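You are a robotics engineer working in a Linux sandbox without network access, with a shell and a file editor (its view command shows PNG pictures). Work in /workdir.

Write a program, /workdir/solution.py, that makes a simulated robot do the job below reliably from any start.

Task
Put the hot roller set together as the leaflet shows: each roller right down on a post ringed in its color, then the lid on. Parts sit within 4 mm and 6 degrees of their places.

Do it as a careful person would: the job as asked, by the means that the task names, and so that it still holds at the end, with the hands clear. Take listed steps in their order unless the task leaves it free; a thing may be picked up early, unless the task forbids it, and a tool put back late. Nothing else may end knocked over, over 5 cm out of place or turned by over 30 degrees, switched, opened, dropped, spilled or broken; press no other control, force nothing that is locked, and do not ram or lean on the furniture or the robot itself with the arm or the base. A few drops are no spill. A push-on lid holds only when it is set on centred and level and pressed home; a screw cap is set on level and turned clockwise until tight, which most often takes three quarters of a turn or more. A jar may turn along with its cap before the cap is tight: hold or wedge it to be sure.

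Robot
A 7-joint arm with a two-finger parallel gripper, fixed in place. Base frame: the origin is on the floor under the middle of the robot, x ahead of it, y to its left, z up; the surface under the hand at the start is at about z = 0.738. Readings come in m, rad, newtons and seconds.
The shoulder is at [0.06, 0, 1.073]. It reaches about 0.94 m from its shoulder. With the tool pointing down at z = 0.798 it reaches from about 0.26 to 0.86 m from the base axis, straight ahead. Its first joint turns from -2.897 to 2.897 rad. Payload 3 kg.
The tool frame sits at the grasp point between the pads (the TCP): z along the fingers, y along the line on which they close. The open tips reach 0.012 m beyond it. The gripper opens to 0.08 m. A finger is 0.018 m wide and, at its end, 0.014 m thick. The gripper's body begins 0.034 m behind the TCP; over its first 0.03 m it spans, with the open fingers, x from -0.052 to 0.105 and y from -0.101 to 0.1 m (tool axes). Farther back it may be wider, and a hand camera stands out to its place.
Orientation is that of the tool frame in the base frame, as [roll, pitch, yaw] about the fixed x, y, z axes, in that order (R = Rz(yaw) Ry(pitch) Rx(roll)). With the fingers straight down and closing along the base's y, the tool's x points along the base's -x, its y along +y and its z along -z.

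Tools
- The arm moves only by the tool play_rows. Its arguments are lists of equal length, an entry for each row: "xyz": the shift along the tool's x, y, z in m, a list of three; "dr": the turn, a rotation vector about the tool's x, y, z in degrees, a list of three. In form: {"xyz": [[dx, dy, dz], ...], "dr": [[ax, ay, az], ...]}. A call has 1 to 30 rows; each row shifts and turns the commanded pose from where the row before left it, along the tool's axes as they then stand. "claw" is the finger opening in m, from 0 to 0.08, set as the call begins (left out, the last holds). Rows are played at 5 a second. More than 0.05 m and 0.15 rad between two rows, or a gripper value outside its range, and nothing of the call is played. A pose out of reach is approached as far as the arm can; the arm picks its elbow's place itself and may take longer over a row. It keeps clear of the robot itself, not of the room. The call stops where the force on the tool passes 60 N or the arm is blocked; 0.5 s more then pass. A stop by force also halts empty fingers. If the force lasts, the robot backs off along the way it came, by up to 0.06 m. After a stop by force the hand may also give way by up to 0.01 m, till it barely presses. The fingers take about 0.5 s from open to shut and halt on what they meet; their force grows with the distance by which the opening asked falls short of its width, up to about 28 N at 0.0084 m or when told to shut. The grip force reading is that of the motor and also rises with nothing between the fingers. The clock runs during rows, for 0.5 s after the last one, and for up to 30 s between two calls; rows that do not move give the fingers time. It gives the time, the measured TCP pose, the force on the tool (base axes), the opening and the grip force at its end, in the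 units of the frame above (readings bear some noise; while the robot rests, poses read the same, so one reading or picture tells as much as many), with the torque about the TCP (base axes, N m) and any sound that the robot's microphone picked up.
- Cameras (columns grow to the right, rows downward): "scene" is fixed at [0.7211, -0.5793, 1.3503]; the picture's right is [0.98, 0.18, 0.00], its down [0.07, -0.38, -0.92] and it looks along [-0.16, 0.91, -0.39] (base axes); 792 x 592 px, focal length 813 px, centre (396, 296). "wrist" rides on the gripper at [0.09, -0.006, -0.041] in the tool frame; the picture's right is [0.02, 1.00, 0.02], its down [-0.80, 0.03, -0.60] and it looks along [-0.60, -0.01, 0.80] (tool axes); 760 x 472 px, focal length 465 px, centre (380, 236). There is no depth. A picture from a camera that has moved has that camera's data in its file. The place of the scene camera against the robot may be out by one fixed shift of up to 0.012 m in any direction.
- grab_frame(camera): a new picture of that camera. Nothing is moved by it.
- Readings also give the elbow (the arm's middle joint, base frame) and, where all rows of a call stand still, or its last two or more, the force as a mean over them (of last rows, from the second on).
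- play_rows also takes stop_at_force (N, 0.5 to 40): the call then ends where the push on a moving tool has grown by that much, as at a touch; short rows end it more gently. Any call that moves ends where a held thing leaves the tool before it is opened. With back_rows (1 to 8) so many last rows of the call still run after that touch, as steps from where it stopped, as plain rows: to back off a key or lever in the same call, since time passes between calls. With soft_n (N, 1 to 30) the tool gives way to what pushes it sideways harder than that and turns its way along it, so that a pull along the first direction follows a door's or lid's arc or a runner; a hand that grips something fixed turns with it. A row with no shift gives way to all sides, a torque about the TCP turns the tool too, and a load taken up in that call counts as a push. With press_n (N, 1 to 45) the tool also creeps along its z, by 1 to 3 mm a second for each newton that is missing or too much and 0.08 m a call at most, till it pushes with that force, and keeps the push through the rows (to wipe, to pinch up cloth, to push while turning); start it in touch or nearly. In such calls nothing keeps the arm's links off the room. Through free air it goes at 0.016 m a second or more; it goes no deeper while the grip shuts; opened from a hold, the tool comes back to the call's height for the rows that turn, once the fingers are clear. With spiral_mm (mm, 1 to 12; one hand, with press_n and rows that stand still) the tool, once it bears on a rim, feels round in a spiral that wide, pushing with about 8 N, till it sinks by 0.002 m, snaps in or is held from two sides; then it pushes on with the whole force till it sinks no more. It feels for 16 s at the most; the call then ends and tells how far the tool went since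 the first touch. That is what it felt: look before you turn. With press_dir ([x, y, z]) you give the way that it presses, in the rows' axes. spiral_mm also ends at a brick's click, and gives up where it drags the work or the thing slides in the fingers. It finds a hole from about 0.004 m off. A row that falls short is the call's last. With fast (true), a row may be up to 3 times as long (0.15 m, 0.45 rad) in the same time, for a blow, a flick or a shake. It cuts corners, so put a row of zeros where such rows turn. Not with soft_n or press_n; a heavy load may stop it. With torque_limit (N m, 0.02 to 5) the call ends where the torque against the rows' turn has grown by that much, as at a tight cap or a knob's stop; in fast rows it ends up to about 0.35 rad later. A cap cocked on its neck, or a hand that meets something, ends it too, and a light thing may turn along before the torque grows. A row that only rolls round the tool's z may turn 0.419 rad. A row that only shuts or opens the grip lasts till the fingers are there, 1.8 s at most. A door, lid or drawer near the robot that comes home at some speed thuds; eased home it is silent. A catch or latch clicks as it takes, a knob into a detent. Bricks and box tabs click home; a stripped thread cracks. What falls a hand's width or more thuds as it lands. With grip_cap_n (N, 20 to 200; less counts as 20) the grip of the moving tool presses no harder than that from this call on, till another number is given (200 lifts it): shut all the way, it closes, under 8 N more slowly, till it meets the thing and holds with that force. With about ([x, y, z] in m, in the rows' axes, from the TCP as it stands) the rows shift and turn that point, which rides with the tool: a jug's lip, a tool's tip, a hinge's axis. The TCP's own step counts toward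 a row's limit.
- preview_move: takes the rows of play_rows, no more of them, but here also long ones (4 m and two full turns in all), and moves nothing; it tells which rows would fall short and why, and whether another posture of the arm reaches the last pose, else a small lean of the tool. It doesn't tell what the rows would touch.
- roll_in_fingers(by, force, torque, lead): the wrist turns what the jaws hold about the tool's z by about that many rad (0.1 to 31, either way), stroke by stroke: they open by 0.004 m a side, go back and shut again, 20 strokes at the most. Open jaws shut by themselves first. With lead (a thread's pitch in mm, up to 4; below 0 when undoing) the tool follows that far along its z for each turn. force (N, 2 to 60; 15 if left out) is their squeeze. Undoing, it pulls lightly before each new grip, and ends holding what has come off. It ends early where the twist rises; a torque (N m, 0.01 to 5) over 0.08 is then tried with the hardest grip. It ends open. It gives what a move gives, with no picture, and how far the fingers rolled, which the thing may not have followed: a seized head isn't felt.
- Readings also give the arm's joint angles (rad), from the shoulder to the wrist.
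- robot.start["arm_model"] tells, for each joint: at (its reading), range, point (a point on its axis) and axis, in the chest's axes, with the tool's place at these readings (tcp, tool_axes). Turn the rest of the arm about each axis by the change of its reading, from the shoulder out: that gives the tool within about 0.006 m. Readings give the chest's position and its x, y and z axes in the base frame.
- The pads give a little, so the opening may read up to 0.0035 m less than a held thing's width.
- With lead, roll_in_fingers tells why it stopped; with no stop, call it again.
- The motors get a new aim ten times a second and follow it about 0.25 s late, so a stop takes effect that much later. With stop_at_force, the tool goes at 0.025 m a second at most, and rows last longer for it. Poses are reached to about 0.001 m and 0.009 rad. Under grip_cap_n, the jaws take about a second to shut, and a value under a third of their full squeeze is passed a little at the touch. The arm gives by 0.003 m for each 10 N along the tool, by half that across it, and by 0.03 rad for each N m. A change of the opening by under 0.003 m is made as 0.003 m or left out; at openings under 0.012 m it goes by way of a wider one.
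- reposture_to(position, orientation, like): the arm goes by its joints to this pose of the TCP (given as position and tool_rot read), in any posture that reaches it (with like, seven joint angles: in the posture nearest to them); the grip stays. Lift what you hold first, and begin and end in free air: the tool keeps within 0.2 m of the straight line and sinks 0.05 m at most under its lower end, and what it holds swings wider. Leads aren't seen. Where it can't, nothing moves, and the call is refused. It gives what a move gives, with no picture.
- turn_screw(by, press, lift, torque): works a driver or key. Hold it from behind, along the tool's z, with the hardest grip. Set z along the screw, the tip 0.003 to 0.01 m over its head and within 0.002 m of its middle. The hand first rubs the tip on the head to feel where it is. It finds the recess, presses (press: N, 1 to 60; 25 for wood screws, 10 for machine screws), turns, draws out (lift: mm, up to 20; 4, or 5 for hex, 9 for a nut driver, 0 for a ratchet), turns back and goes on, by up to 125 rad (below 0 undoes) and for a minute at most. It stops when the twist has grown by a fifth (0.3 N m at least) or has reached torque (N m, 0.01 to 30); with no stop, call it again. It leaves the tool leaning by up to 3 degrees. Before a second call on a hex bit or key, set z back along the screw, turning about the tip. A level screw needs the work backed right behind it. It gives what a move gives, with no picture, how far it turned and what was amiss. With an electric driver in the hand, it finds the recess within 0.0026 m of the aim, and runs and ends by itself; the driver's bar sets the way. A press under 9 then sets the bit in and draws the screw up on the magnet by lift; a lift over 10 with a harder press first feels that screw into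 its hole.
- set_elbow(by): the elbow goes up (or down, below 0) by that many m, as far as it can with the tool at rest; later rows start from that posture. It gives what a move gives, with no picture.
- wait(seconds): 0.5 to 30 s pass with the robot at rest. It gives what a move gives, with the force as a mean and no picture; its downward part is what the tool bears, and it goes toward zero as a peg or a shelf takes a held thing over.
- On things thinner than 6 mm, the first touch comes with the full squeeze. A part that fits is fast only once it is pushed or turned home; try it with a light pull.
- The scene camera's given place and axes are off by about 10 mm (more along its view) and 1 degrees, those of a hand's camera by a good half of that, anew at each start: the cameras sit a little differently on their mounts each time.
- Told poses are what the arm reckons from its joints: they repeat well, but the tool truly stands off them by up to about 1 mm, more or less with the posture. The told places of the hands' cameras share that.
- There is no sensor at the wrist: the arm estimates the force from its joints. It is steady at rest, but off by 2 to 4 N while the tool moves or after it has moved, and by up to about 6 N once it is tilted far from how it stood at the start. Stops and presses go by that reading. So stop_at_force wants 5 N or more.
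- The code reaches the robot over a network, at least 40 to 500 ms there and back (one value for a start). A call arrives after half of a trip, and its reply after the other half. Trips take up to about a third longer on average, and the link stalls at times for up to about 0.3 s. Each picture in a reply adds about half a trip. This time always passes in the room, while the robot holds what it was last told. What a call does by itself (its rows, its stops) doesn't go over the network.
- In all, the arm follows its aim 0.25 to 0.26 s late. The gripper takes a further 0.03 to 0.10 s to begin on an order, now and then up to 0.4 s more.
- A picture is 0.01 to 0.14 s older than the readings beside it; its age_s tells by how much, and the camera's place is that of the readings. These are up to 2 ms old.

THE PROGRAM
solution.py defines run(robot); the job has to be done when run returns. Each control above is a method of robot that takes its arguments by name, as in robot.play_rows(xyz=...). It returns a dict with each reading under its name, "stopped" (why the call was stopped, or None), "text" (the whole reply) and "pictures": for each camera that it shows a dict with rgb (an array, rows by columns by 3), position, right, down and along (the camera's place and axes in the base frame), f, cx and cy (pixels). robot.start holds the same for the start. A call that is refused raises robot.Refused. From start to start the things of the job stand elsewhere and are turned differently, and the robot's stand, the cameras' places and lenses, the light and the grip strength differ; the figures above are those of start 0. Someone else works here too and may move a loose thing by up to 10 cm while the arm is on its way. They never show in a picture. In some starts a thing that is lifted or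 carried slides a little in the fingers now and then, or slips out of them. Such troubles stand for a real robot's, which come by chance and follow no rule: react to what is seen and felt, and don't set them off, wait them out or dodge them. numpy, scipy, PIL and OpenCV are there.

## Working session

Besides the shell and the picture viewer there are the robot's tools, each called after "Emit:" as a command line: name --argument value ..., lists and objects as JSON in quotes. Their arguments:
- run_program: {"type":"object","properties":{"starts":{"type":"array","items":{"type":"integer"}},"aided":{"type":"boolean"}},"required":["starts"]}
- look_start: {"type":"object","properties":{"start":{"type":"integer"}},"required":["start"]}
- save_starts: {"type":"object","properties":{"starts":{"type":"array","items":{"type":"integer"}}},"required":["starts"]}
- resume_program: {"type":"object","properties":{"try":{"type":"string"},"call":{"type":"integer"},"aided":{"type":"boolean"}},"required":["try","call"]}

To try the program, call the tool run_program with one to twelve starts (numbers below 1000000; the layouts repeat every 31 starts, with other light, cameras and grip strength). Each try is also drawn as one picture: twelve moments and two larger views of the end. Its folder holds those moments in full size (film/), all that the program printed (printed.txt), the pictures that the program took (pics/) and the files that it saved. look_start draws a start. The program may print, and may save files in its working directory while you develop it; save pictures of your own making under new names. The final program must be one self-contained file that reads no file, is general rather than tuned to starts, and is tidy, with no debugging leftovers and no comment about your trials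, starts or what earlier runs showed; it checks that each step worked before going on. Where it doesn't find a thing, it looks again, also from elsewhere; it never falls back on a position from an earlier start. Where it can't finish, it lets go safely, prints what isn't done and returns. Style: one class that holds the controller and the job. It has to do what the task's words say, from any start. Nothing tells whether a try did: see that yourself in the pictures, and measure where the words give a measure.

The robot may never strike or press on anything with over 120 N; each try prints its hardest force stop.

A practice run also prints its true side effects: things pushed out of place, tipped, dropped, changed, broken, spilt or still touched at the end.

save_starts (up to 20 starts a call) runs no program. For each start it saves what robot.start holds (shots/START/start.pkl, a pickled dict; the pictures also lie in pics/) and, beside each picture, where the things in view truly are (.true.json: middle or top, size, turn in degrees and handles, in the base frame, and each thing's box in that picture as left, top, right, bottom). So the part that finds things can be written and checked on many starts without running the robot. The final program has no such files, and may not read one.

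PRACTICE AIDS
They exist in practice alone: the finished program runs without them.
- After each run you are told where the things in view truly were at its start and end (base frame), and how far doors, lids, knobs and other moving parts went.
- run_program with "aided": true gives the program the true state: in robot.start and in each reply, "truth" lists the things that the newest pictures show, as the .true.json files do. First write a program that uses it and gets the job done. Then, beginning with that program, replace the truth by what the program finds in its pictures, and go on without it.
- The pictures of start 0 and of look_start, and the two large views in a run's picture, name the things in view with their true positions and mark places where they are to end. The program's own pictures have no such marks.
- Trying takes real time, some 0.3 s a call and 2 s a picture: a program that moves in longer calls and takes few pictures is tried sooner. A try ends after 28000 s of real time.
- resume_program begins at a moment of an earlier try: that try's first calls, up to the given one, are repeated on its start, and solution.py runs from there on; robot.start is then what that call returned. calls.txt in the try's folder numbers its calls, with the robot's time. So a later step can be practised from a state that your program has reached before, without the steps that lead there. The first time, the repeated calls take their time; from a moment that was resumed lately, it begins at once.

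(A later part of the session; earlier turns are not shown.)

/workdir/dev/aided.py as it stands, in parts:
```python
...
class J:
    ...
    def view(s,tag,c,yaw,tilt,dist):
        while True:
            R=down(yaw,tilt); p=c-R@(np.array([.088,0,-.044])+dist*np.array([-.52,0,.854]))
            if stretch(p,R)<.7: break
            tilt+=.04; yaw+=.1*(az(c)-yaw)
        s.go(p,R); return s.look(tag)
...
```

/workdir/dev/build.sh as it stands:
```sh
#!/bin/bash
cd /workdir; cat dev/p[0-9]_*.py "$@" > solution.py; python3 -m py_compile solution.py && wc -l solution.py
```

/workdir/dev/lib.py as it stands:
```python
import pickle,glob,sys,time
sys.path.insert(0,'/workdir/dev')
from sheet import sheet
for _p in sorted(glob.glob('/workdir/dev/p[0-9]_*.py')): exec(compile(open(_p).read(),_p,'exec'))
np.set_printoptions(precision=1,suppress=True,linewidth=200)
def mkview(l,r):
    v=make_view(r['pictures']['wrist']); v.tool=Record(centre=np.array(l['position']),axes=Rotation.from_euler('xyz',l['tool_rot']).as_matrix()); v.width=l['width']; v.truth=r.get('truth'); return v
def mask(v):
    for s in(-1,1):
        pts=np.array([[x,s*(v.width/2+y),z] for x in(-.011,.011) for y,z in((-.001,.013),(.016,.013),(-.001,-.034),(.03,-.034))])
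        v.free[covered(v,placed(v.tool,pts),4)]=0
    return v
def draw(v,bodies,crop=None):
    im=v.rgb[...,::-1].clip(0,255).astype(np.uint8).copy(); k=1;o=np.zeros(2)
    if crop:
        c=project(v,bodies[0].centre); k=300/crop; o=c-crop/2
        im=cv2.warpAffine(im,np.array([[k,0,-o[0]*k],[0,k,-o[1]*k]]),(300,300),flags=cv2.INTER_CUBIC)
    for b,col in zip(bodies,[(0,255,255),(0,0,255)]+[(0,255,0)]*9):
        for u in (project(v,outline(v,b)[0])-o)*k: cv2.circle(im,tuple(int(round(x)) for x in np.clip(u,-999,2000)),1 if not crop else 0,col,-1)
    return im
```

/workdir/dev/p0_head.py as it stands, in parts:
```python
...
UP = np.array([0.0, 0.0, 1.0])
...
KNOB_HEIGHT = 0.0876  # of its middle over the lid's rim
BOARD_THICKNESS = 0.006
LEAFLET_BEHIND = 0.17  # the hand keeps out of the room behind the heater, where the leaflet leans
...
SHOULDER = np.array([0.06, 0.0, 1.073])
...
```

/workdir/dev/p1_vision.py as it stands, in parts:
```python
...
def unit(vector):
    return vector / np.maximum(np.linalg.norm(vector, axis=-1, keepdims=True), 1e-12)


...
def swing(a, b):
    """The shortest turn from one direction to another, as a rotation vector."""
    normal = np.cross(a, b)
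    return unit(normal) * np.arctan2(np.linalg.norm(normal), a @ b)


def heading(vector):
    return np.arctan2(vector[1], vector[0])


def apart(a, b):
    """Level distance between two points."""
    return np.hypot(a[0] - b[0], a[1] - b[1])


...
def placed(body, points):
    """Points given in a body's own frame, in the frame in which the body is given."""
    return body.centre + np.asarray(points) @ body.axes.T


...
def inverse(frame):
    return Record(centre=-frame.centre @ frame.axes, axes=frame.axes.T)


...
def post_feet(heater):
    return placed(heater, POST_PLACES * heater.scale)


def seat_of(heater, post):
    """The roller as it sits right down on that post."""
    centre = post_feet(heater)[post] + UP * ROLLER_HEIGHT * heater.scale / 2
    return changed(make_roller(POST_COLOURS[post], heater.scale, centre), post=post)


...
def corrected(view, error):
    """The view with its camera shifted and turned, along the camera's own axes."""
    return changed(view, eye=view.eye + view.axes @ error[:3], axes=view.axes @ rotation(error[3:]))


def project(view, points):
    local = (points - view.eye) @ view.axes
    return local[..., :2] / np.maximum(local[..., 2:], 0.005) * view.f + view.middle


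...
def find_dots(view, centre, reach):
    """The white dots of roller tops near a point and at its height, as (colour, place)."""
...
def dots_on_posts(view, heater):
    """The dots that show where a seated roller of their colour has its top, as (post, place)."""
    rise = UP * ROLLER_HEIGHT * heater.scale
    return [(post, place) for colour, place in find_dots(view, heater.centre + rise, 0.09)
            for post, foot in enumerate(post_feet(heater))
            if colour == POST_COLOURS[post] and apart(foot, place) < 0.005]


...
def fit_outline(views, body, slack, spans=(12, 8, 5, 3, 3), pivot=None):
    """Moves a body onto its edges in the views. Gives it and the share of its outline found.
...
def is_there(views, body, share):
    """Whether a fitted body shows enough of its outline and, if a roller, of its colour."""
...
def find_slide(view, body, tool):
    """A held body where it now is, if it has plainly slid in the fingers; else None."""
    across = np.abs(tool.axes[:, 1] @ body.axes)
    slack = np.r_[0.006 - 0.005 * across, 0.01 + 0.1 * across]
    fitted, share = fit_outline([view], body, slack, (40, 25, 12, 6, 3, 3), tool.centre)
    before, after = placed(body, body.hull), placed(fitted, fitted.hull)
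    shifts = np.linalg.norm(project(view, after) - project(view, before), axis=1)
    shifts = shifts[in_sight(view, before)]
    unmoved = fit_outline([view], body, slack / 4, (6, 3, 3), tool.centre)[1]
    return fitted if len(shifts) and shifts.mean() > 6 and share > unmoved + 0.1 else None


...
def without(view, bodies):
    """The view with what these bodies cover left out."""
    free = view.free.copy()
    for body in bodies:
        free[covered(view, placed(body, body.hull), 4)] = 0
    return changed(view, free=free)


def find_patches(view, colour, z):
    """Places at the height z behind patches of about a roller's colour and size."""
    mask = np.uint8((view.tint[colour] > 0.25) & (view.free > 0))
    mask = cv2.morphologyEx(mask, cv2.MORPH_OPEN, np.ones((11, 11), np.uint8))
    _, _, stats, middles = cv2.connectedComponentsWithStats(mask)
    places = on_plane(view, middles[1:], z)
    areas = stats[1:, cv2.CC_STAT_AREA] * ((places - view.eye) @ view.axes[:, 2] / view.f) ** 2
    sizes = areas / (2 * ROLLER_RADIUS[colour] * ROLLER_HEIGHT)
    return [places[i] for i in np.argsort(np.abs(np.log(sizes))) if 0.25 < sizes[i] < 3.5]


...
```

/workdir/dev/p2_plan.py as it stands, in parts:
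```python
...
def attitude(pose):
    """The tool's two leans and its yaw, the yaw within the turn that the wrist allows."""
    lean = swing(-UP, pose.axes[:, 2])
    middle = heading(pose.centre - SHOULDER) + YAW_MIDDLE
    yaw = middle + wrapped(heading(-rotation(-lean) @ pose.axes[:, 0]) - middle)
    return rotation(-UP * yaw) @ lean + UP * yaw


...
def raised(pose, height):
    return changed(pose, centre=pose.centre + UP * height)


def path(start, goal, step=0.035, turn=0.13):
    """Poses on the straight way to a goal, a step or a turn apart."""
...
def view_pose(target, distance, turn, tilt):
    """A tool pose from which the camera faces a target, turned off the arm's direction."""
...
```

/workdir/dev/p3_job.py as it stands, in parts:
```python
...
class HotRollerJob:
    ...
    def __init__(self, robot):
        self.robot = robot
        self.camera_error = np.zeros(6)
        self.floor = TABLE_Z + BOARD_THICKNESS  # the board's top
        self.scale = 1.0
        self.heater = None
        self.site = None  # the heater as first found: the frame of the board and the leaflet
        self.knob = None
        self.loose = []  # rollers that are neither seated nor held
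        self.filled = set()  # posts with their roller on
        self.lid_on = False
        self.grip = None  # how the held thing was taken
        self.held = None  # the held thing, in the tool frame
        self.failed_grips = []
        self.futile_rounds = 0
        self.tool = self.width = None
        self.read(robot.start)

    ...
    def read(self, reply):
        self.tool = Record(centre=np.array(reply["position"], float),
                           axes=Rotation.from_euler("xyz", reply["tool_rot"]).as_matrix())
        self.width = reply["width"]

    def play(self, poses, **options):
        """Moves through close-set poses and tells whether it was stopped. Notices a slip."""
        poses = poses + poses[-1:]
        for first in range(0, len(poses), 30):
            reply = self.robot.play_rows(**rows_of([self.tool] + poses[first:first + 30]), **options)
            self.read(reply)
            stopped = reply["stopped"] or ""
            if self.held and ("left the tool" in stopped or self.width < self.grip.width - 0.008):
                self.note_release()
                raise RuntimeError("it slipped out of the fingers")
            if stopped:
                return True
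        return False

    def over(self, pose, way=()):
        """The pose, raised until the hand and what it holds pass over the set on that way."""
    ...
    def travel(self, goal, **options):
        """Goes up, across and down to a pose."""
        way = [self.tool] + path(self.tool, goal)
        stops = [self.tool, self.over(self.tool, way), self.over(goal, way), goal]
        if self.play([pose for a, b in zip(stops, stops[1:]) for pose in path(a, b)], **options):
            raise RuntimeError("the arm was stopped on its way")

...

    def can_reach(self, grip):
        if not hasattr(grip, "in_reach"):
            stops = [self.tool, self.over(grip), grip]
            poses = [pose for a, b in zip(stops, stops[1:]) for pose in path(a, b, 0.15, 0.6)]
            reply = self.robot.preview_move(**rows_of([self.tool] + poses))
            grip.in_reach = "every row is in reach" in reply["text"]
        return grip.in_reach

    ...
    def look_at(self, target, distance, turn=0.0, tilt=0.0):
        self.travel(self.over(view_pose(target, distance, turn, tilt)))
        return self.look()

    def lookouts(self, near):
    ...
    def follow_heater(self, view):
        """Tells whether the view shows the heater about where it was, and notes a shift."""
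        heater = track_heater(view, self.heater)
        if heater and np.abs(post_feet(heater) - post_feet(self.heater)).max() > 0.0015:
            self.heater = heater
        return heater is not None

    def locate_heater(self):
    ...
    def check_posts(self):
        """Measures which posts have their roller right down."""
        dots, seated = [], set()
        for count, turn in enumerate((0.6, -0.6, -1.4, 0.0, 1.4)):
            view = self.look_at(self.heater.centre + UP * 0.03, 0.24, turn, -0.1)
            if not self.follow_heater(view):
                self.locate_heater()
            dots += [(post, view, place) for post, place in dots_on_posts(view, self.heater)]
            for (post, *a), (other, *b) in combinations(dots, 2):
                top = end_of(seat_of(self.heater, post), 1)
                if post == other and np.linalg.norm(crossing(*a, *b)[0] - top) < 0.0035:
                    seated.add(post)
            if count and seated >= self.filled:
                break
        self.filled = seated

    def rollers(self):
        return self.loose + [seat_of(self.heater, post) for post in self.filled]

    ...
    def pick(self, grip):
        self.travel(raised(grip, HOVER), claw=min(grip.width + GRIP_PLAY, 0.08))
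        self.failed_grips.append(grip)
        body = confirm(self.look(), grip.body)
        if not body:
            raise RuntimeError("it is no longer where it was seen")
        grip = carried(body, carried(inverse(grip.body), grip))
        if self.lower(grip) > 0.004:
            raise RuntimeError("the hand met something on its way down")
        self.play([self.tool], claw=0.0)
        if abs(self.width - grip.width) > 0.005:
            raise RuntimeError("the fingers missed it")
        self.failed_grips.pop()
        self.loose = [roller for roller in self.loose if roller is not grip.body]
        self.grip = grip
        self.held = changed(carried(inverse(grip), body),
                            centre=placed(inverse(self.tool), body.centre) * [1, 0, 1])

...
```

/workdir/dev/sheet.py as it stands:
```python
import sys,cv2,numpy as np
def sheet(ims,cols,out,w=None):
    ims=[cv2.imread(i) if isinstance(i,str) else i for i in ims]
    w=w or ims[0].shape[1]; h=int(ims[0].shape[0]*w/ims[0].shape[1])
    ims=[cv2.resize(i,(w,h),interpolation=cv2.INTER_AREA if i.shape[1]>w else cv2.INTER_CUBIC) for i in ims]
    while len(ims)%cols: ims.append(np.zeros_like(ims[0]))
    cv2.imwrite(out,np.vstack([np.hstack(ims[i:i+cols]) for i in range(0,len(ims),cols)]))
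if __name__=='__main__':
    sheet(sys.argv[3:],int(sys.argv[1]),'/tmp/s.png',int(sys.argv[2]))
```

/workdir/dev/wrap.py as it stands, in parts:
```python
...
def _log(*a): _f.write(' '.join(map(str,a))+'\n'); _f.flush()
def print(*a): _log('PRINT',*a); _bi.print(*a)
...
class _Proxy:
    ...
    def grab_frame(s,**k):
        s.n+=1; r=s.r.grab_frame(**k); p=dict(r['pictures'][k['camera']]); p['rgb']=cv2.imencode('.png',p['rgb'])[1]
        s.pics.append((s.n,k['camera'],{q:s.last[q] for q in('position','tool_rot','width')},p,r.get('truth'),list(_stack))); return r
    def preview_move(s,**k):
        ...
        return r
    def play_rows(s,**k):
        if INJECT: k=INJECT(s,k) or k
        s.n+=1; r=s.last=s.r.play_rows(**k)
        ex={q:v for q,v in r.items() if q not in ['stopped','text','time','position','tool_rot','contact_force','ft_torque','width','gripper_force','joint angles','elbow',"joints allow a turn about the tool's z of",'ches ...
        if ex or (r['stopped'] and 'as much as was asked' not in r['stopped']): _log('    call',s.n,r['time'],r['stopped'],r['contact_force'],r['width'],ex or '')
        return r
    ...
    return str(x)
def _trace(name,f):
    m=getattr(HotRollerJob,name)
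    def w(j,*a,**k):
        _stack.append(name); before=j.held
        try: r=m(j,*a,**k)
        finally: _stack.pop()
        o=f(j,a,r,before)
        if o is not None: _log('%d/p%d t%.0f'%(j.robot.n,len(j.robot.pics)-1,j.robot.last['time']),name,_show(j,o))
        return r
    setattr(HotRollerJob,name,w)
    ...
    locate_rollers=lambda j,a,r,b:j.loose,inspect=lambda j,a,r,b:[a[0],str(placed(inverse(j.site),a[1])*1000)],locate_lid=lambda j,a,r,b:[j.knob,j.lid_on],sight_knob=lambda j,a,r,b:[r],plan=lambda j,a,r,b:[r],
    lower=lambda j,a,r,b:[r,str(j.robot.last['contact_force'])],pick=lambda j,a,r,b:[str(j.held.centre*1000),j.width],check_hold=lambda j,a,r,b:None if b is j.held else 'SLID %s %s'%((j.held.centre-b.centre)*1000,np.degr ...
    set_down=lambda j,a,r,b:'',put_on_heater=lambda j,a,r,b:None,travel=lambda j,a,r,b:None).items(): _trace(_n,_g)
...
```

View /workdir/runs/007_start0/film.png

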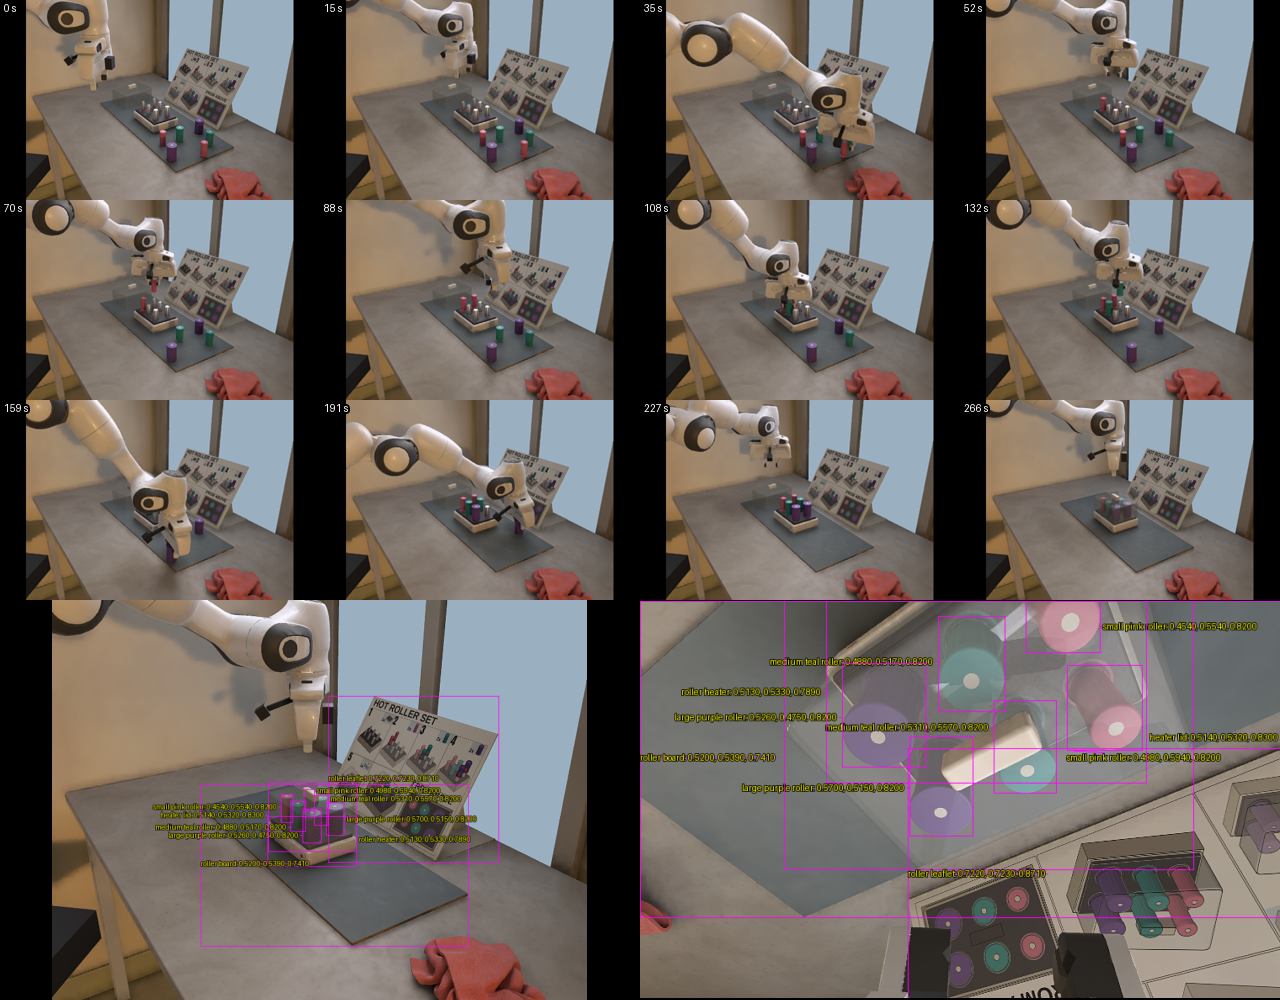

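```bash
cd /workdir && python3 - <<'EOF'
s=open('dev/p1_vision.py').read()
s=s.replace('''    shifts = np.linalg.norm(project(view, after) - project(view, before), axis=1)
''','''    shifts = np.linalg.norm(np.cross(after - before, unit(before - view.eye)), axis=1)
''').replace("shifts.mean() > 6 and","shifts.mean() > 0.0018 and")
open('dev/p1_vision.py','w').write(s)
s=open('dev/p3_job.py').read()
s=s.replace("self.width < self.grip.width - 0.008","self.width < self.grip.width - 0.01").replace("if abs(self.width - grip.width) > 0.005:","if not -0.007 < self.width - grip.width < 0.004:")
open('dev/p3_job.py','w').write(s)
s=open('dev/wrap.py').read()
s=s.replace("and 'mean' not in q}","and 'mean' not in q and 'stopped' not in q}").replace("r['stopped'],r['contact_force']","(r['stopped'] or '')[:80],r['contact_force']")
s=s.replace("check_hold=lambda j,a,r,b:None if b is j.held else 'SLID %s %s'%((j.held.centre-b.centre)*1000,np.degrees(swing(b.axes[:,2],j.held.axes[:,2]))),","check_hold=_hold,")
s=s.replace("def _trace(","""def _hold(j,a,r,b):
    o='' if b is j.held else 'SLID %s %s'%((j.held.centre-b.centre)*1000,np.degrees(swing(b.axes[:,2],j.held.axes[:,2])))
    T=[x for x in j.robot.pics[-1][4] or [] if (b.colour or 'lid') in x['name']]
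    if T:
        x=min(T,key=lambda x:np.linalg.norm(x['centre']-j.tool.centre)); c=placed(b,UP*(0 if b.colour else -.0396*j.scale)); e=(placed(inverse(j.tool),x['centre'])-c)*1000
        if o or abs(e).max()>2.5 or x['tilt']>2: o+=' TRUE %s tilt %s'%(e,x['tilt'])
    return o or None
def _trace(""")
open('dev/wrap.py','w').write(s)
EOF
dev/build.sh dev/wrap.py; cat > dev/brief.sh <<'EOF'
#!/bin/bash
for d in /workdir/runs/$1_*; do echo "== $(basename $d) $(tail -1 $d/out.txt)"; grep -E 'PRINT (S|N)|SLID|TRUE|    call|preview|inspect|locate_heater|plan None|knob None|Error|INJ' $d/out.txt | cut -c1-170 | head -${2:-12}; done
EOF
chmod +x dev/brief.sh
```

```text
1322 solution.py
```

Emit:
run_program --starts '[14,21,22,17,2,7]' --aided true

```text
start 14: the program ran to its end; ended at 288 s after 165 calls; force stops 0; side effects: none; picture: runs/008_start14/film.png
truly, at the start (base frame, m): small pink roller middle [0.572, -0.138, 0.778], turned -52.0 degrees; small pink roller middle [0.676, -0.27, 0.778], turned -113.0 degrees; medium teal roller middle [0.746, -0.282, 0.778], turned 142.0 degrees; medium teal roller middle [0.675, -0.177, 0.778], turned 11.0 degrees; large purple roller middle [0.588, -0.248, 0.778], turned -98.0 degrees; large purple roller middle [0.775, -0.188, 0.778], turned -27.0 degrees; heater lid middle [0.639, 0.245, 0.795], turned -167.0 degrees; roller heater middle [0.672, 0.013, 0.793], turned -91.0 degrees; roller board middle [0.682, 0.013, 0.745], turned -91.0 degrees
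truly, at the end (base frame, m): small pink roller middle [0.644, 0.068, 0.824], turned -53.0 degrees; small pink roller middle [0.703, 0.068, 0.824], turned -128.0 degrees; medium teal roller middle [0.702, 0.019, 0.824], turned 157.0 degrees; medium teal roller middle [0.644, 0.019, 0.824], turned -34.0 degrees; large purple roller middle [0.702, -0.039, 0.824], turned -113.0 degrees; large purple roller middle [0.643, -0.037, 0.824], turned -60.0 degrees; heater lid middle [0.673, 0.012, 0.833], turned -89.0 degrees; roller heater middle [0.672, 0.013, 0.793], turned -90.0 degrees; roller board middle [0.682, 0.013, 0.745], turned -91.0 degrees; roller leaflet middle [0.957, 0.014, 0.874], turned -92.0 degrees
Done: all six rollers are down on their posts and the lid is on.

start 21: the program ran to its end; ended at 410 s after 231 calls; force stops 0; side effects: none; picture: runs/008_start21/film.png
truly, at the start (base frame, m): small pink roller middle [0.559, 0.055, 0.769], turned 47.0 degrees; small pink roller middle [0.661, -0.076, 0.769], turned 0.0 degrees; medium teal roller middle [0.742, -0.104, 0.769], turned 1.0 degrees; medium teal roller middle [0.646, 0.034, 0.769], turned -99.0 degrees; large purple roller middle [0.564, -0.097, 0.769], turned 46.0 degrees; large purple roller middle [0.733, 0.0, 0.769], turned -55.0 degrees; heater lid middle [0.643, 0.477, 0.786], turned 16.0 degrees; roller heater middle [0.634, 0.183, 0.784], turned -83.0 degrees; roller board middle [0.644, 0.184, 0.736], turned -83.0 degrees
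truly, at the end (base frame, m): small pink roller middle [0.599, 0.234, 0.815], turned 77.0 degrees; small pink roller middle [0.657, 0.241, 0.815], turned 45.0 degrees; medium teal roller middle [0.605, 0.185, 0.815], turned 0.0 degrees; medium teal roller middle [0.662, 0.193, 0.815], turned -86.0 degrees; large purple roller middle [0.67, 0.136, 0.815], turned 105.0 degrees; large purple roller middle [0.612, 0.129, 0.815], turned -100.0 degrees; heater lid middle [0.634, 0.181, 0.824], turned 97.0 degrees; roller heater middle [0.634, 0.183, 0.784], turned -83.0 degrees; roller board middle [0.644, 0.184, 0.736], turned -83.0 degrees; roller leaflet middle [0.912, 0.216, 0.866], turned -83.0 degrees
Setback: it is no longer where it was seen.
Done: all six rollers are down on their posts and the lid is on.

start 22: the program ran to its end; ended at 339 s after 209 calls; force stops 0; side effects: none; picture: runs/008_start22/film.png
truly, at the start (base frame, m): small pink roller middle [0.576, 0.013, 0.773], turned 32.0 degrees; small pink roller middle [0.705, -0.102, 0.773], turned -58.0 degrees; medium teal roller middle [0.761, -0.112, 0.773], turned -123.0 degrees; medium teal roller middle [0.685, 0.025, 0.773], turned -117.0 degrees; large purple roller middle [0.56, -0.109, 0.773], turned 77.0 degrees; large purple roller middle [0.765, 0.009, 0.773], turned -83.0 degrees; heater lid middle [0.632, 0.449, 0.791], turned 173.0 degrees
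truly, at the end (base frame, m): small pink roller middle [0.64, 0.215, 0.821], turned 47.0 degrees; small pink roller middle [0.7, 0.218, 0.821], turned -89.0 degrees; medium teal roller middle [0.642, 0.164, 0.821], turned -107.0 degrees; medium teal roller middle [0.702, 0.166, 0.821], turned -148.0 degrees; large purple roller middle [0.644, 0.105, 0.821], turned 46.0 degrees; large purple roller middle [0.704, 0.108, 0.821], turned -23.0 degrees; heater lid middle [0.672, 0.16, 0.83], turned 91.0 degrees; roller heater middle [0.672, 0.16, 0.789], turned -88.0 degrees; roller board middle [0.682, 0.16, 0.739], turned -88.0 degrees; roller leaflet middle [0.949, 0.19, 0.869], turned -86.0 degrees
Setback: it is no longer where it was seen.
Done: all six rollers are down on their posts and the lid is on.

start 17: the program ran to its end; ended at 378 s after 181 calls; force stops 0; side effects: none; picture: runs/008_start17/film.png
truly, at the start (base frame, m): small pink roller middle [0.593, -0.015, 0.774], turned -117.0 degrees; small pink roller middle [0.647, -0.159, 0.774], turned -98.0 degrees; medium teal roller middle [0.726, -0.162, 0.774], turned -61.0 degrees; medium teal roller middle [0.656, -0.051, 0.774], turned -103.0 degrees; large purple roller middle [0.578, -0.141, 0.774], turned 129.0 degrees; large purple roller middle [0.732, -0.061, 0.774], turned 5.0 degrees; heater lid middle [0.629, 0.402, 0.792], turned -72.0 degrees; roller heater middle [0.651, 0.131, 0.789], turned -91.0 degrees; roller board middle [0.66, 0.131, 0.739], turned -91.0 degrees
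truly, at the end (base frame, m): small pink roller middle [0.682, 0.189, 0.821], turned -177.0 degrees; small pink roller middle [0.621, 0.189, 0.821], turned -123.0 degrees; medium teal roller middle [0.62, 0.138, 0.821], turned -60.0 degrees; medium teal roller middle [0.681, 0.137, 0.821], turned -89.0 degrees; large purple roller middle [0.619, 0.079, 0.821], turned 99.0 degrees; large purple roller middle [0.68, 0.078, 0.821], turned -41.0 degrees; heater lid middle [0.652, 0.13, 0.831], turned -90.0 degrees; roller heater middle [0.651, 0.131, 0.789], turned -91.0 degrees; roller board middle [0.66, 0.131, 0.739], turned -91.0 degrees; roller leaflet middle [0.921, 0.145, 0.869], turned -90.0 degrees
Setback: it slipped out of the fingers.
Done: all six rollers are down on their posts and the lid is on.

start 2: the program ran to its end; ended at 292 s after 169 calls; force stops 0; side effects: none; picture: runs/008_start2/film.png
truly, at the start (base frame, m): small pink roller middle [0.534, 0.394, 0.78], turned -160.0 degrees; small pink roller middle [0.72, 0.381, 0.78], turned 93.0 degrees; medium teal roller middle [0.795, 0.43, 0.78], turned 63.0 degrees; medium teal roller middle [0.638, 0.422, 0.78], turned -122.0 degrees; large purple roller middle [0.663, 0.289, 0.78], turned 41.0 degrees; large purple roller middle [0.684, 0.514, 0.78], turned 171.0 degrees; heater lid middle [0.285, 0.681, 0.797], turned -157.0 degrees
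truly, at the end (base frame, m): small pink roller middle [0.424, 0.571, 0.826], turned -132.0 degrees; small pink roller middle [0.465, 0.615, 0.826], turned 137.0 degrees; medium teal roller middle [0.502, 0.581, 0.826], turned 169.0 degrees; medium teal roller middle [0.461, 0.537, 0.826], turned -166.0 degrees; large purple roller middle [0.545, 0.542, 0.826], turned 11.0 degrees; large purple roller middle [0.505, 0.498, 0.826], turned -130.0 degrees; heater lid middle [0.486, 0.556, 0.836], turned 137.0 degrees; roller heater middle [0.486, 0.555, 0.795], turned -42.0 degrees; roller board middle [0.492, 0.562, 0.746], turned -42.0 degrees; roller leaflet middle [0.692, 0.739, 0.876], turned -39.0 degrees
Done: all six rollers are down on their posts and the lid is on.

start 7: the program ran to its end; ended at 280 s after 175 calls; force stops 0; side effects: none; picture: runs/008_start7/film.png
truly, at the start (base frame, m): small pink roller middle [0.467, 0.463, 0.78], turned 3.0 degrees; small pink roller middle [0.66, 0.416, 0.78], turned 8.0 degrees; medium teal roller middle [0.694, 0.47, 0.78], turned -58.0 degrees; medium teal roller middle [0.543, 0.506, 0.78], turned 59.0 degrees; large purple roller middle [0.602, 0.362, 0.78], turned -115.0 degrees; large purple roller middle [0.603, 0.549, 0.78], turned -102.0 degrees; heater lid middle [0.225, 0.845, 0.797], turned 83.0 degrees
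truly, at the end (base frame, m): small pink roller middle [0.358, 0.64, 0.827], turned 34.0 degrees; small pink roller middle [0.399, 0.684, 0.827], turned 38.0 degrees; medium teal roller middle [0.437, 0.65, 0.827], turned -75.0 degrees; medium teal roller middle [0.395, 0.605, 0.827], turned 59.0 degrees; large purple roller middle [0.439, 0.565, 0.827], turned -145.0 degrees; large purple roller middle [0.48, 0.61, 0.827], turned -43.0 degrees; heater lid middle [0.421, 0.623, 0.837], turned 137.0 degrees; roller heater middle [0.42, 0.623, 0.795], turned -43.0 degrees; roller board middle [0.427, 0.63, 0.746], turned -43.0 degrees; roller leaflet middle [0.58, 0.848, 0.875], turned -43.0 degrees
Done: all six rollers are down on their posts and the lid is on.
```

```bash
cd /workdir && dev/brief.sh 008
```

```text
== 008_start14 cpu 25 time 288 calls 165 pics 47
104/p29 t171 check_hold  TRUE [-0.4 -0.   2.7] tilt 0
150/p42 t246 check_hold SLID [-0.3  0.2  8.2] [ 0.  -3.3 -0. ] TRUE [ 0.3 -0.4  6.7] tilt 0
    call 154 270.3  [-0.1, 3.7, 2.7] 0.0146 {'the tool went since the first touch': [0.0002, -0.0008, -0.0024]}
== 008_start17 cpu 26 time 377 calls 181 pics 52
    call 149 311.4 stopped in row 9: the held thing left the tool; the commanded pose is now the me [-0.9, -0.5, 0.3] 0.0 
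PRINT Setback: it slipped out of the fingers.
== 008_start2 cpu 22 time 291 calls 169 pics 50
90/p27 t150 locate_heater heater [486.2 556.2 796.4] yaw -42.2 s 1.005
130/p37 t223 check_hold  TRUE [ 2.5 -0.1  1.1] tilt 1
== 008_start21 cpu 30 time 409 calls 231 pics 79
44/p14 t73 check_hold SLID [ 0.2 -0.3  2.6] [ 0.  -0.2 -0. ] TRUE [-0.9 -0.4  0.6] tilt 0
PRINT Setback: it is no longer where it was seen.
177/p61 t316 inspect pink; [-94.2  61.2 -25.8]
218/p74 t385 check_hold SLID [-3.6 -0.   8.4] [-0.  -3.2  0. ] TRUE [-0.3 -0.6  3.4] tilt 1
== 008_start22 cpu 29 time 339 calls 209 pics 60
PRINT Setback: it is no longer where it was seen.
    call 160 286.4  [-1.2, 1.1, -1.1] 0.0485 {'out of reach, approached as far as the arm can': 'row 9 (row 9: joint 1 at its end (1 is at the shoulder); short by 0.004 m
    call 164 291.0  [-0.9, 0.6, -0.6] 0.0485 {'out of reach, approached as far as the arm can': 'row 4 (row 4: joint 1 at its end (1 is at the shoulder); short by 0.017 m
    call 166 292.6  [-0.6, 0.8, 0.2] 0.0485 {'out of reach, approached as far as the arm can': 'row 2 (row 2: joint 1 at its end (1 is at the shoulder); short by 0.009 m 
    call 168 294.2  [-1.0, 1.0, 0.1] 0.0485 {'out of reach, approached as far as the arm can': 'row 2 (row 2: joint 1 at its end (1 is at the shoulder); short by 0.032 m 
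    call 170 295.9  [-1.1, 1.1, -0.1] 0.0485 {'out of reach, approached as far as the arm can': 'row 2 (row 2: joint 1 at its end (1 is at the shoulder); short by 0.005 m
    preview 172 would fall short: row 1, 2, 3 (row 1: joint 1 at its end (1 is at the shoulder); short by 0.047 m and 0.454 rad; another posture of the arm reaches the la
    preview 173 would fall short: row 1, 2, 3, 4, 5 (row 1: joint 1 at its end (1 is at the shoulder); short by 0.023 m and 0.489 rad; another posture of the arm reaches 
    preview 174 would fall short: row 1, 2, 3 (row 1: joint 1 at its end (1 is at the shoulder); short by 0.031 m and 0.297 rad; another posture of the arm reaches the la
    preview 175 would fall short: row 1, 2, 3 (row 1: joint 1 at its end (1 is at the shoulder); short by 0.048 m and 0.489 rad; another posture of the arm reaches the la
    preview 176 would fall short: row 1, 2, 3, 4, 5 (row 1: joint 1 at its end (1 is at the shoulder); short by 0.007 m and 0.14 rad; another posture of the arm reaches t
    preview 177 would fall short: row 1, 2, 3, 4, 5 (row 1: joint 1 at its end (1 is at the shoulder); short by 0.022 m and 0.489 rad; another posture of the arm reaches 
== 008_start7 cpu 22 time 280 calls 175 pics 53
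```

```bash
cd /workdir && grep -E 'check_posts|inspect|locate_roll' runs/008_start21/out.txt | cut -c1-110 | tail -9; grep -B3 -A1 locate_heater runs/008_start2/out.txt | cut -c1-170; sed -n '20,22p' runs/008_start22/calls.txt | cut -c1-300; python3 - <<'EOF'
import pickle
s=pickle.load(open('shots/22/start.pkl','rb')); m=s['arm_model']
print(s['joint angles'],s['elbow'],s['position']); print({k:v for k,v in m.items() if k!='joints'}); 
for j in m['joints']: print(j)
EOF
cat >> dev/lib.py <<'EOF'
def load(run):
    err,site,P=pickle.load(open(f'/workdir/runs/{run}/log.pkl','rb'))
    def get(i):
        n,cam,l,p,tr,st=P[i]; p=dict(p,rgb=cv2.imdecode(p['rgb'],1)); v=mask(corrected(mkview(l,dict(pictures=dict(wrist=p),truth=tr)),err)); v.stack=st; return v
    return site,get,P
EOF
python3 dev/sheet.py 4 400 $(ls runs/008_start22/film/* | sed -n '3p;6p;10p;11p')
```

```text
87/p28 t154 locate_rollers purple [ 267.9 -102.9   32.3]; purple [192.6  76.4  30.1]; teal [148.1  -5.7  30.5]
103/p34 t179 check_posts {0, 1, 3}; heater [632.7 182.3 783.9] yaw -83.2 s 0.975
105/p35 t184 locate_rollers purple [ 268.2 -102.5   31.6]; purple [192.7  76.7  29.8]; teal [143.7 -93.1  29.2
129/p42 t224 check_posts {0, 1, 2, 3}; heater [632.7 182.3 783.9] yaw -83.2 s 0.975
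131/p43 t228 locate_rollers purple [ 268.2 -102.8   31.9]; purple [192.6  76.4  30. ]
155/p50 t273 check_posts {1, 2, 3, 5}; heater [632.7 182.3 783.9] yaw -83.2 s 0.975
177/p61 t316 inspect pink; [-94.2  61.2 -25.8]
177/p61 t316 locate_rollers purple [ 268.5 -102.6   30.7]
201/p68 t358 check_posts {0, 1, 2, 3, 4, 5}; heater [632.7 182.3 783.9] yaw -83.2 s 0.975
79/p23 t128 plan grip k4 [314.6 113.6  45.1] lean [  0. -30.] psi 30 cost 0.30; grip k4 [-3.5 31.5 92.3] lean [ -0. -30.] psi 112 cost 0.58
82/p24 t135 lower -0.1; [1.8, -0.7, 0.9]
83/p24 t137 pick [ 4.4  0.  13.4]; 29.5
90/p27 t150 locate_heater heater [486.2 556.2 796.4] yaw -42.2 s 1.005
93/p27 t161 lower 0.0; [-1.5, 0.4, 1.5]
20 38.3 s preview_move
21 38.6 s preview_move
22 42.5 s play_rows
[0.993, -0.569, -0.271, 2.527, -0.157, 1.173, 0.826] [0.0221, -0.0989, 1.382] [0.3525, 0.2406, 1.101]
{'at': [0.99397, -0.56933, -0.27053, 2.52654, -0.15656, 1.17251, 0.82589], 'range': [[-2.86234, 2.86234], [-1.72788, 1.72788], [-2.86234, 2.86234], [0.10472, 3.03687], [-2.86234, 2.86234], [-0.57596, 3.12414], [-3.64774, 2.07694]], 'point': [[0.06, 0.0, 0.0], [0.06, 0.0, 0.0], [-0.0329, -0.1428, 0.2662], [0.0221, -0.0987, 0.309], [0.2929, 0.176, 0.235], [0.2929, 0.176, 0.235], [0.3525, 0.2407, 0.128]], 'axis': [[0.0, 0.0, 1.0], [-0.8382, 0.5454, 0.0], [-0.294, -0.4518, 0.8423], [-0.6849, 0.7142, 0.1441], [0.6247, 0.6775, -0.3883], [-0.735, 0.678, 0.0004], [-0.0006, -0.0001, -1.0]], 'slides': [False, False, False, False, False, False, False], 'tcp': [0.3525, 0.2406, 0.028], 'tool_axes': [[-1.0, 0.0001, 0.0006], [0.0001, 1.0, -0.0001], [-0.0006, -0.0001, -1.0]]}Traceback (most recent call last):
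  File "<stdin>", line 4, in <module>
KeyError: 'joints'
```

View /tmp/s.png

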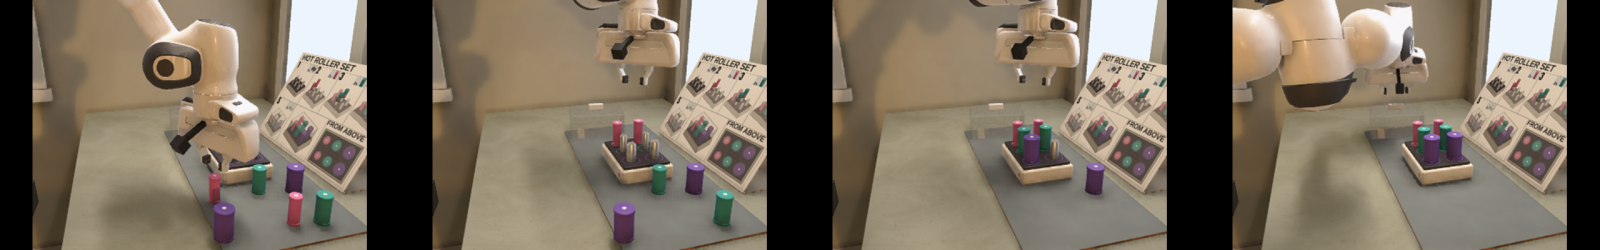

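```bash
cd /workdir && cat > /tmp/a.py <<'EOF'
import sys; sys.path.insert(0,'dev')
from lib import *
ims=[]
H,get,P=load('008_start21')
for i in range(46,51):
    v=get(i); print(i,sorted(p for p,_ in dots_on_posts(v,H)),[(c,placed(inverse(H),p)[:2]*1000) for c,p in find_dots(v,H.centre+UP*.062*H.scale,.09) if apart(p,post_feet(H)[0])<.01]); ims.append(draw(v,[seat_of(H,0)],160))
H,get,P=load('008_start2'); v=get(25); ims.append(draw(v,[seat_of(H,2)],600)); print(dots_on_posts(v,H))
sheet(ims,6,'/tmp/s.png')
EOF
python3 /tmp/a.py
```

```text
46 [1, 2, 3, 5] []
47 [1, 2, 3, 5] []
48 [0, 1, 2, 3, 5] [('pink', array([-55.8,  29.8]))]
49 [1, 2, 3, 5] []
50 [2, 3, 5] [('purple', array([-54.6,  30. ]))]
[(3, array([0.5, 0.5, 0.9])), (1, array([0.4, 0.6, 0.9]))]
```

View /tmp/s.png

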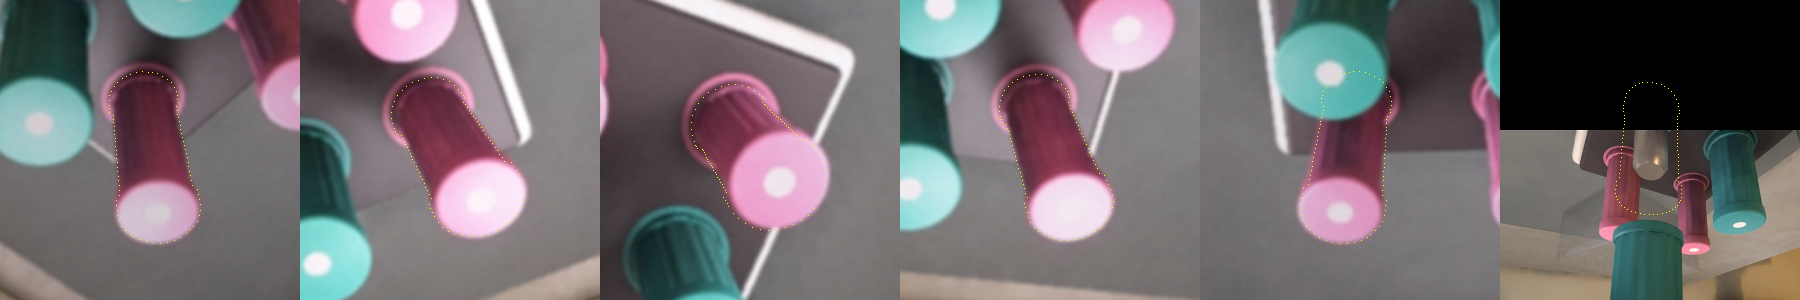

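```bash
cd /workdir && python3 - <<'EOF'
s=open('dev/p1_vision.py').read()
s=s.replace('''def find_patches(''','''def is_seated(views, seat, others):
    """Whether the views show a roller right at a seat, which other rollers may partly hide."""
    views = [without(view, [other for other in others
                            if apart(other.centre, view.eye) < apart(seat.centre, view.eye) - 0.001])
             for view in views]
    roller, share = fit_outline(views, seat, [0.003] * 3 + [1e-4] * 3, (8, 5, 3))
    return is_there(views, roller, share) and np.linalg.norm(roller.centre - seat.centre) < IN_PLACE


def find_patches(''')
open('dev/p1_vision.py','w').write(s)
s=open('dev/p0_head.py').read()
s=s.replace("BOARD_THICKNESS =","IN_PLACE = 0.0035  # a part this near to its place counts as put together\nBOARD_THICKNESS =")
open('dev/p0_head.py','w').write(s)
s=open('dev/p3_job.py').read()
a=s.index("        dots, seated = [], set()"); b=s.index("    def rollers(self)")
s=s[:a]+'''        views, seated = [], set()
        for turn in (0.6, -0.6, -1.4, 0.0, 1.4):
            views.append(self.look_at(self.heater.centre + UP * 0.03, 0.24, turn, -0.1))
            if not self.follow_heater(views[-1]):
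                self.locate_heater()
            if len(views) > 1:
                seats = [seat_of(self.heater, post) for post in range(6)]
                others = [seats[post] for post in self.filled]
                seated |= {seat.post for seat in seats if is_seated(views[-2:], seat, others)}
                if seated >= self.filled:
                    break
        self.filled = seated

'''+s[b:]
s=s.replace("< 0.0035","< IN_PLACE")
s=s.replace('''        self.width = reply["width"]
''','''        self.width, self.joints = reply["width"], reply["joint angles"]
''').replace("self.tool = self.width = None","self.tool = self.width = self.joints = None")
s=s.replace('''    def can_reach(self''','''    def straighten_arm(self):
        """Brings the elbow back over the line from the shoulder to the hand, if it has strayed."""
        _, lift, twisted, elbow, _, wrist, _ = self.joints
        if abs(twisted) > 0.6 and not self.held:
            bearing = heading(self.tool.centre - SHOULDER)
            like = [bearing, lift * np.cos(twisted), 0.0, elbow, 0.0, wrist,
                    bearing - attitude(self.tool)[2]]
            with suppress(self.robot.Refused):
                self.read(self.robot.reposture_to(
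                    position=self.tool.centre.tolist(), like=[float(angle) for angle in like],
                    orientation=Rotation.from_matrix(self.tool.axes).as_euler("xyz").tolist()))

    def can_reach(self''')
s=s.replace('''        self.travel(self.over(view_pose(target, distance, turn, tilt)))
''','''        self.travel(self.over(view_pose(target, distance, turn, tilt)))
        self.straighten_arm()
''')
open('dev/p3_job.py','w').write(s)
s=open('dev/p1_vision.py').read()
s=s.replace('''    slack = np.r_[0.006 - 0.005 * across, 0.01 + 0.1 * across]
''','''    slack = np.r_[0.001 + 0.006 * np.abs(body.axes[2]), 0.005 + 0.015 * across]
''')
open('dev/p1_vision.py','w').write(s)
s=open('dev/wrap.py').read()
s=s.replace("    def play_rows(s","""    def reposture_to(s,**k):
        s.n+=1; b=s.last
        try: r=s.last=s.r.reposture_to(**k)
        except s.Refused as e: _log('    call reposture refused',e); raise
        _log('    reposture',s.n,b['joint angles'],r['joint angles'],'%.1f'%(r['time']-b['time']),r['stopped'],(np.array(r['position'])-b['position'])*1000); return r
    def play_rows(s""").replace("for q in('position','tool_rot','width')}","for q in('position','tool_rot','width','joint angles','elbow')}")
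open('dev/wrap.py','w').write(s)
EOF
cat > dev/t8.py <<'EOF'
from lib import *
import os
n=bad=0;E=[]
for d in sorted(sum([glob.glob(f'runs/{a}_*') for a in sys.argv[1:]],[])):
    H,get,P=load(os.path.basename(d)); I=[i for i in range(1,len(P)) if P[i][5]==P[i-1][5]==['check_posts']]
    for i in I:
        V=[get(i-1),get(i)]; S=[seat_of(H,p) for p in range(6)]; tr={s.post for s in S for v in V for x in v.truth if s.colour in x['name'] and np.linalg.norm(x['centre']-s.centre)<.005}
        got={s.post for s in S if is_seated(V,s,[S[p] for p in tr])}; n+=1
        low={s.post for s in S if is_seated(V,raised(s,-.007),[S[p] for p in tr-{s.post}])}
        if got!=tr or low: print(d,i,tr,got,low)
print(n)
EOF
python3 dev/t8.py 008; dev/build.sh dev/wrap.py
```

```text
runs/008_start14 16 {0, 1} {0, 1} {0}
runs/008_start14 21 {0, 1, 3} {0, 1, 3} {0}
runs/008_start14 26 {0, 1, 2, 3} {0, 1, 2, 3} {0, 2}
runs/008_start14 31 {0, 1, 2, 3, 5} {0, 1, 2, 3, 5} {0, 2}
runs/008_start14 36 {0, 1, 2, 3, 4, 5} {0, 1, 2, 3, 4, 5} {0, 2}
runs/008_start17 11 {1} {1} {1}
runs/008_start17 16 {0, 1} {0, 1} {0, 1}
runs/008_start17 21 {0, 1, 3} {0, 1, 3} {0}
runs/008_start17 26 {0, 1, 2, 3} {0, 1, 2, 3} {0, 2}
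runs/008_start17 31 {0, 1, 2, 3, 5} {0, 1, 2, 3, 5} {0, 2}
runs/008_start17 36 {0, 1, 2, 3, 4, 5} {0, 1, 2, 3, 4, 5} {0, 2}
runs/008_start2 16 {0, 1} {0, 1} {0}
runs/008_start2 21 {0, 1, 3} {0, 1, 3} {0}
runs/008_start2 29 {0, 1, 2, 3} {0, 1, 2, 3} {0, 2}
runs/008_start2 34 {0, 1, 2, 3, 4} {0, 1, 2, 3, 4} {0, 2, 4}
runs/008_start2 39 {0, 1, 2, 3, 4, 5} {0, 1, 2, 3, 4, 5} {0, 2, 4}
runs/008_start21 11 {1} {1} {1}
runs/008_start21 16 {0, 1} {0, 1} {0, 1}
runs/008_start21 18 {0, 1} {0, 1} {0, 1}
runs/008_start21 19 {0, 1} {0, 1} {0, 1}
runs/008_start21 24 {0, 1, 3} {0, 1, 3} {0}
runs/008_start21 25 {0, 1, 3} {0, 1, 3} {0}
runs/008_start21 26 {0, 1, 3} {0, 1, 3} {0, 1}
runs/008_start21 27 {0, 1, 3} {0, 1, 3} {0}
runs/008_start21 31 {0, 1, 3} {0, 1, 3} {0}
runs/008_start21 32 {0, 1, 3} {0, 1, 3} {1}
runs/008_start21 33 {0, 1, 3} {0, 1, 3} {0, 1}
runs/008_start21 34 {0, 1, 3} {0, 1, 3} {0}
runs/008_start21 39 {0, 1, 2, 3} {0, 1, 2, 3} {0, 1}
runs/008_start21 41 {0, 1, 2, 3} {0, 1, 2, 3} {0, 1}
runs/008_start21 42 {0, 1, 2, 3} {0, 1, 2, 3} {0}
runs/008_start21 47 {0, 1, 2, 3, 5} {0, 1, 2, 3, 5} {0, 1}
runs/008_start21 48 {0, 1, 2, 3, 5} {0, 1, 2, 3, 5} {5}
runs/008_start21 49 {0, 1, 2, 3, 5} {0, 1, 2, 3, 5} {0, 1}
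runs/008_start21 50 {0, 1, 2, 3, 5} {0, 1, 2, 3, 5} {0}
runs/008_start21 65 {0, 1, 2, 3, 4, 5} {0, 1, 2, 3, 4, 5} {0, 4}
runs/008_start21 66 {0, 1, 2, 3, 4, 5} {0, 1, 2, 3, 4, 5} {0, 1, 4}
runs/008_start21 67 {0, 1, 2, 3, 4, 5} {0, 1, 2, 3, 4, 5} {0, 1, 4}
runs/008_start22 13 {1} {1} {1}
runs/008_start22 19 {0, 1} {0, 1} {0}
runs/008_start22 24 {0, 1} {0, 1} {0}
runs/008_start22 31 {0, 1, 3} {0, 1, 3} {0}
runs/008_start22 36 {0, 1, 2, 3} {0, 1, 2, 3} {0}
runs/008_start22 41 {0, 1, 2, 3, 5} {0, 1, 2, 3, 5} {0}
runs/008_start22 46 {0, 1, 2, 3, 4, 5} {0, 1, 2, 3, 4, 5} {0}
runs/008_start7 11 {1} {1} {1}
runs/008_start7 16 {0, 1} {0, 1} {0, 1}
runs/008_start7 17 {0, 1} {0, 1} {0}
runs/008_start7 22 {0, 1, 3} {0, 1, 3} {0}
runs/008_start7 23 {0, 1, 3} {0, 1, 3} {0}
runs/008_start7 28 {0, 1, 2, 3} {0, 1, 2, 3} {0, 2}
runs/008_start7 29 {0, 1, 2, 3} {0, 1, 2, 3} {0}
runs/008_start7 30 {0, 1, 2, 3} {0, 1, 2, 3} {0}
runs/008_start7 31 {0, 1, 2, 3} {0, 1, 2, 3} {0, 2}
runs/008_start7 36 {0, 1, 2, 3, 5} {0, 1, 2, 3, 5} {0, 2}
runs/008_start7 41 {0, 1, 2, 3, 4, 5} {0, 1, 2, 3, 4, 5} {0, 2, 5}
runs/008_start7 42 {0, 1, 2, 3, 4, 5} {0, 1, 2, 3, 4, 5} {4, 5}
68
1349 solution.py
```

Emit:
run_program --starts '[22,14]' --aided true

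```text
start 22: the program ran to its end; ended at 330 s after 180 calls; force stops 0; side effects: none; picture: runs/009_start22/film.png
truly, at the start (base frame, m): small pink roller middle [0.576, 0.013, 0.773], turned 32.0 degrees; small pink roller middle [0.705, -0.102, 0.773], turned -58.0 degrees; medium teal roller middle [0.761, -0.112, 0.773], turned -123.0 degrees; medium teal roller middle [0.685, 0.025, 0.773], turned -117.0 degrees; large purple roller middle [0.56, -0.109, 0.773], turned 77.0 degrees; large purple roller middle [0.765, 0.009, 0.773], turned -83.0 degrees; heater lid middle [0.632, 0.449, 0.791], turned 173.0 degrees
truly, at the end (base frame, m): small pink roller middle [0.64, 0.215, 0.821], turned 48.0 degrees; small pink roller middle [0.701, 0.217, 0.821], turned -89.0 degrees; medium teal roller middle [0.642, 0.164, 0.821], turned -121.0 degrees; medium teal roller middle [0.702, 0.167, 0.821], turned -150.0 degrees; large purple roller middle [0.645, 0.106, 0.821], turned 47.0 degrees; large purple roller middle [0.704, 0.108, 0.821], turned -23.0 degrees; heater lid middle [0.673, 0.162, 0.83], turned 92.0 degrees; roller heater middle [0.672, 0.16, 0.789], turned -88.0 degrees; roller board middle [0.682, 0.16, 0.739], turned -88.0 degrees; roller leaflet middle [0.949, 0.19, 0.869], turned -86.0 degrees
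Done: all six rollers are down on their posts and the lid is on.

start 14: the program ran to its end; ended at 270 s after 163 calls; force stops 0; side effects: none; picture: runs/009_start14/film.png
truly, at the start (base frame, m): small pink roller middle [0.572, -0.138, 0.778], turned -52.0 degrees; small pink roller middle [0.676, -0.27, 0.778], turned -113.0 degrees; medium teal roller middle [0.746, -0.282, 0.778], turned 142.0 degrees; medium teal roller middle [0.675, -0.177, 0.778], turned 11.0 degrees; large purple roller middle [0.588, -0.248, 0.778], turned -98.0 degrees; large purple roller middle [0.775, -0.188, 0.778], turned -27.0 degrees; heater lid middle [0.639, 0.245, 0.795], turned -167.0 degrees; roller heater middle [0.672, 0.013, 0.793], turned -91.0 degrees; roller board middle [0.682, 0.013, 0.745], turned -91.0 degrees
truly, at the end (base frame, m): small pink roller middle [0.644, 0.069, 0.824], turned -53.0 degrees; small pink roller middle [0.702, 0.067, 0.824], turned -144.0 degrees; medium teal roller middle [0.702, 0.019, 0.824], turned 156.0 degrees; medium teal roller middle [0.643, 0.019, 0.824], turned -35.0 degrees; large purple roller middle [0.701, -0.038, 0.824], turned -112.0 degrees; large purple roller middle [0.643, -0.037, 0.824], turned -57.0 degrees; heater lid middle [0.672, 0.013, 0.833], turned -91.0 degrees; roller heater middle [0.672, 0.013, 0.793], turned -91.0 degrees; roller board middle [0.682, 0.013, 0.745], turned -91.0 degrees; roller leaflet middle [0.957, 0.014, 0.874], turned -92.0 degrees
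Done: all six rollers are down on their posts and the lid is on.
```

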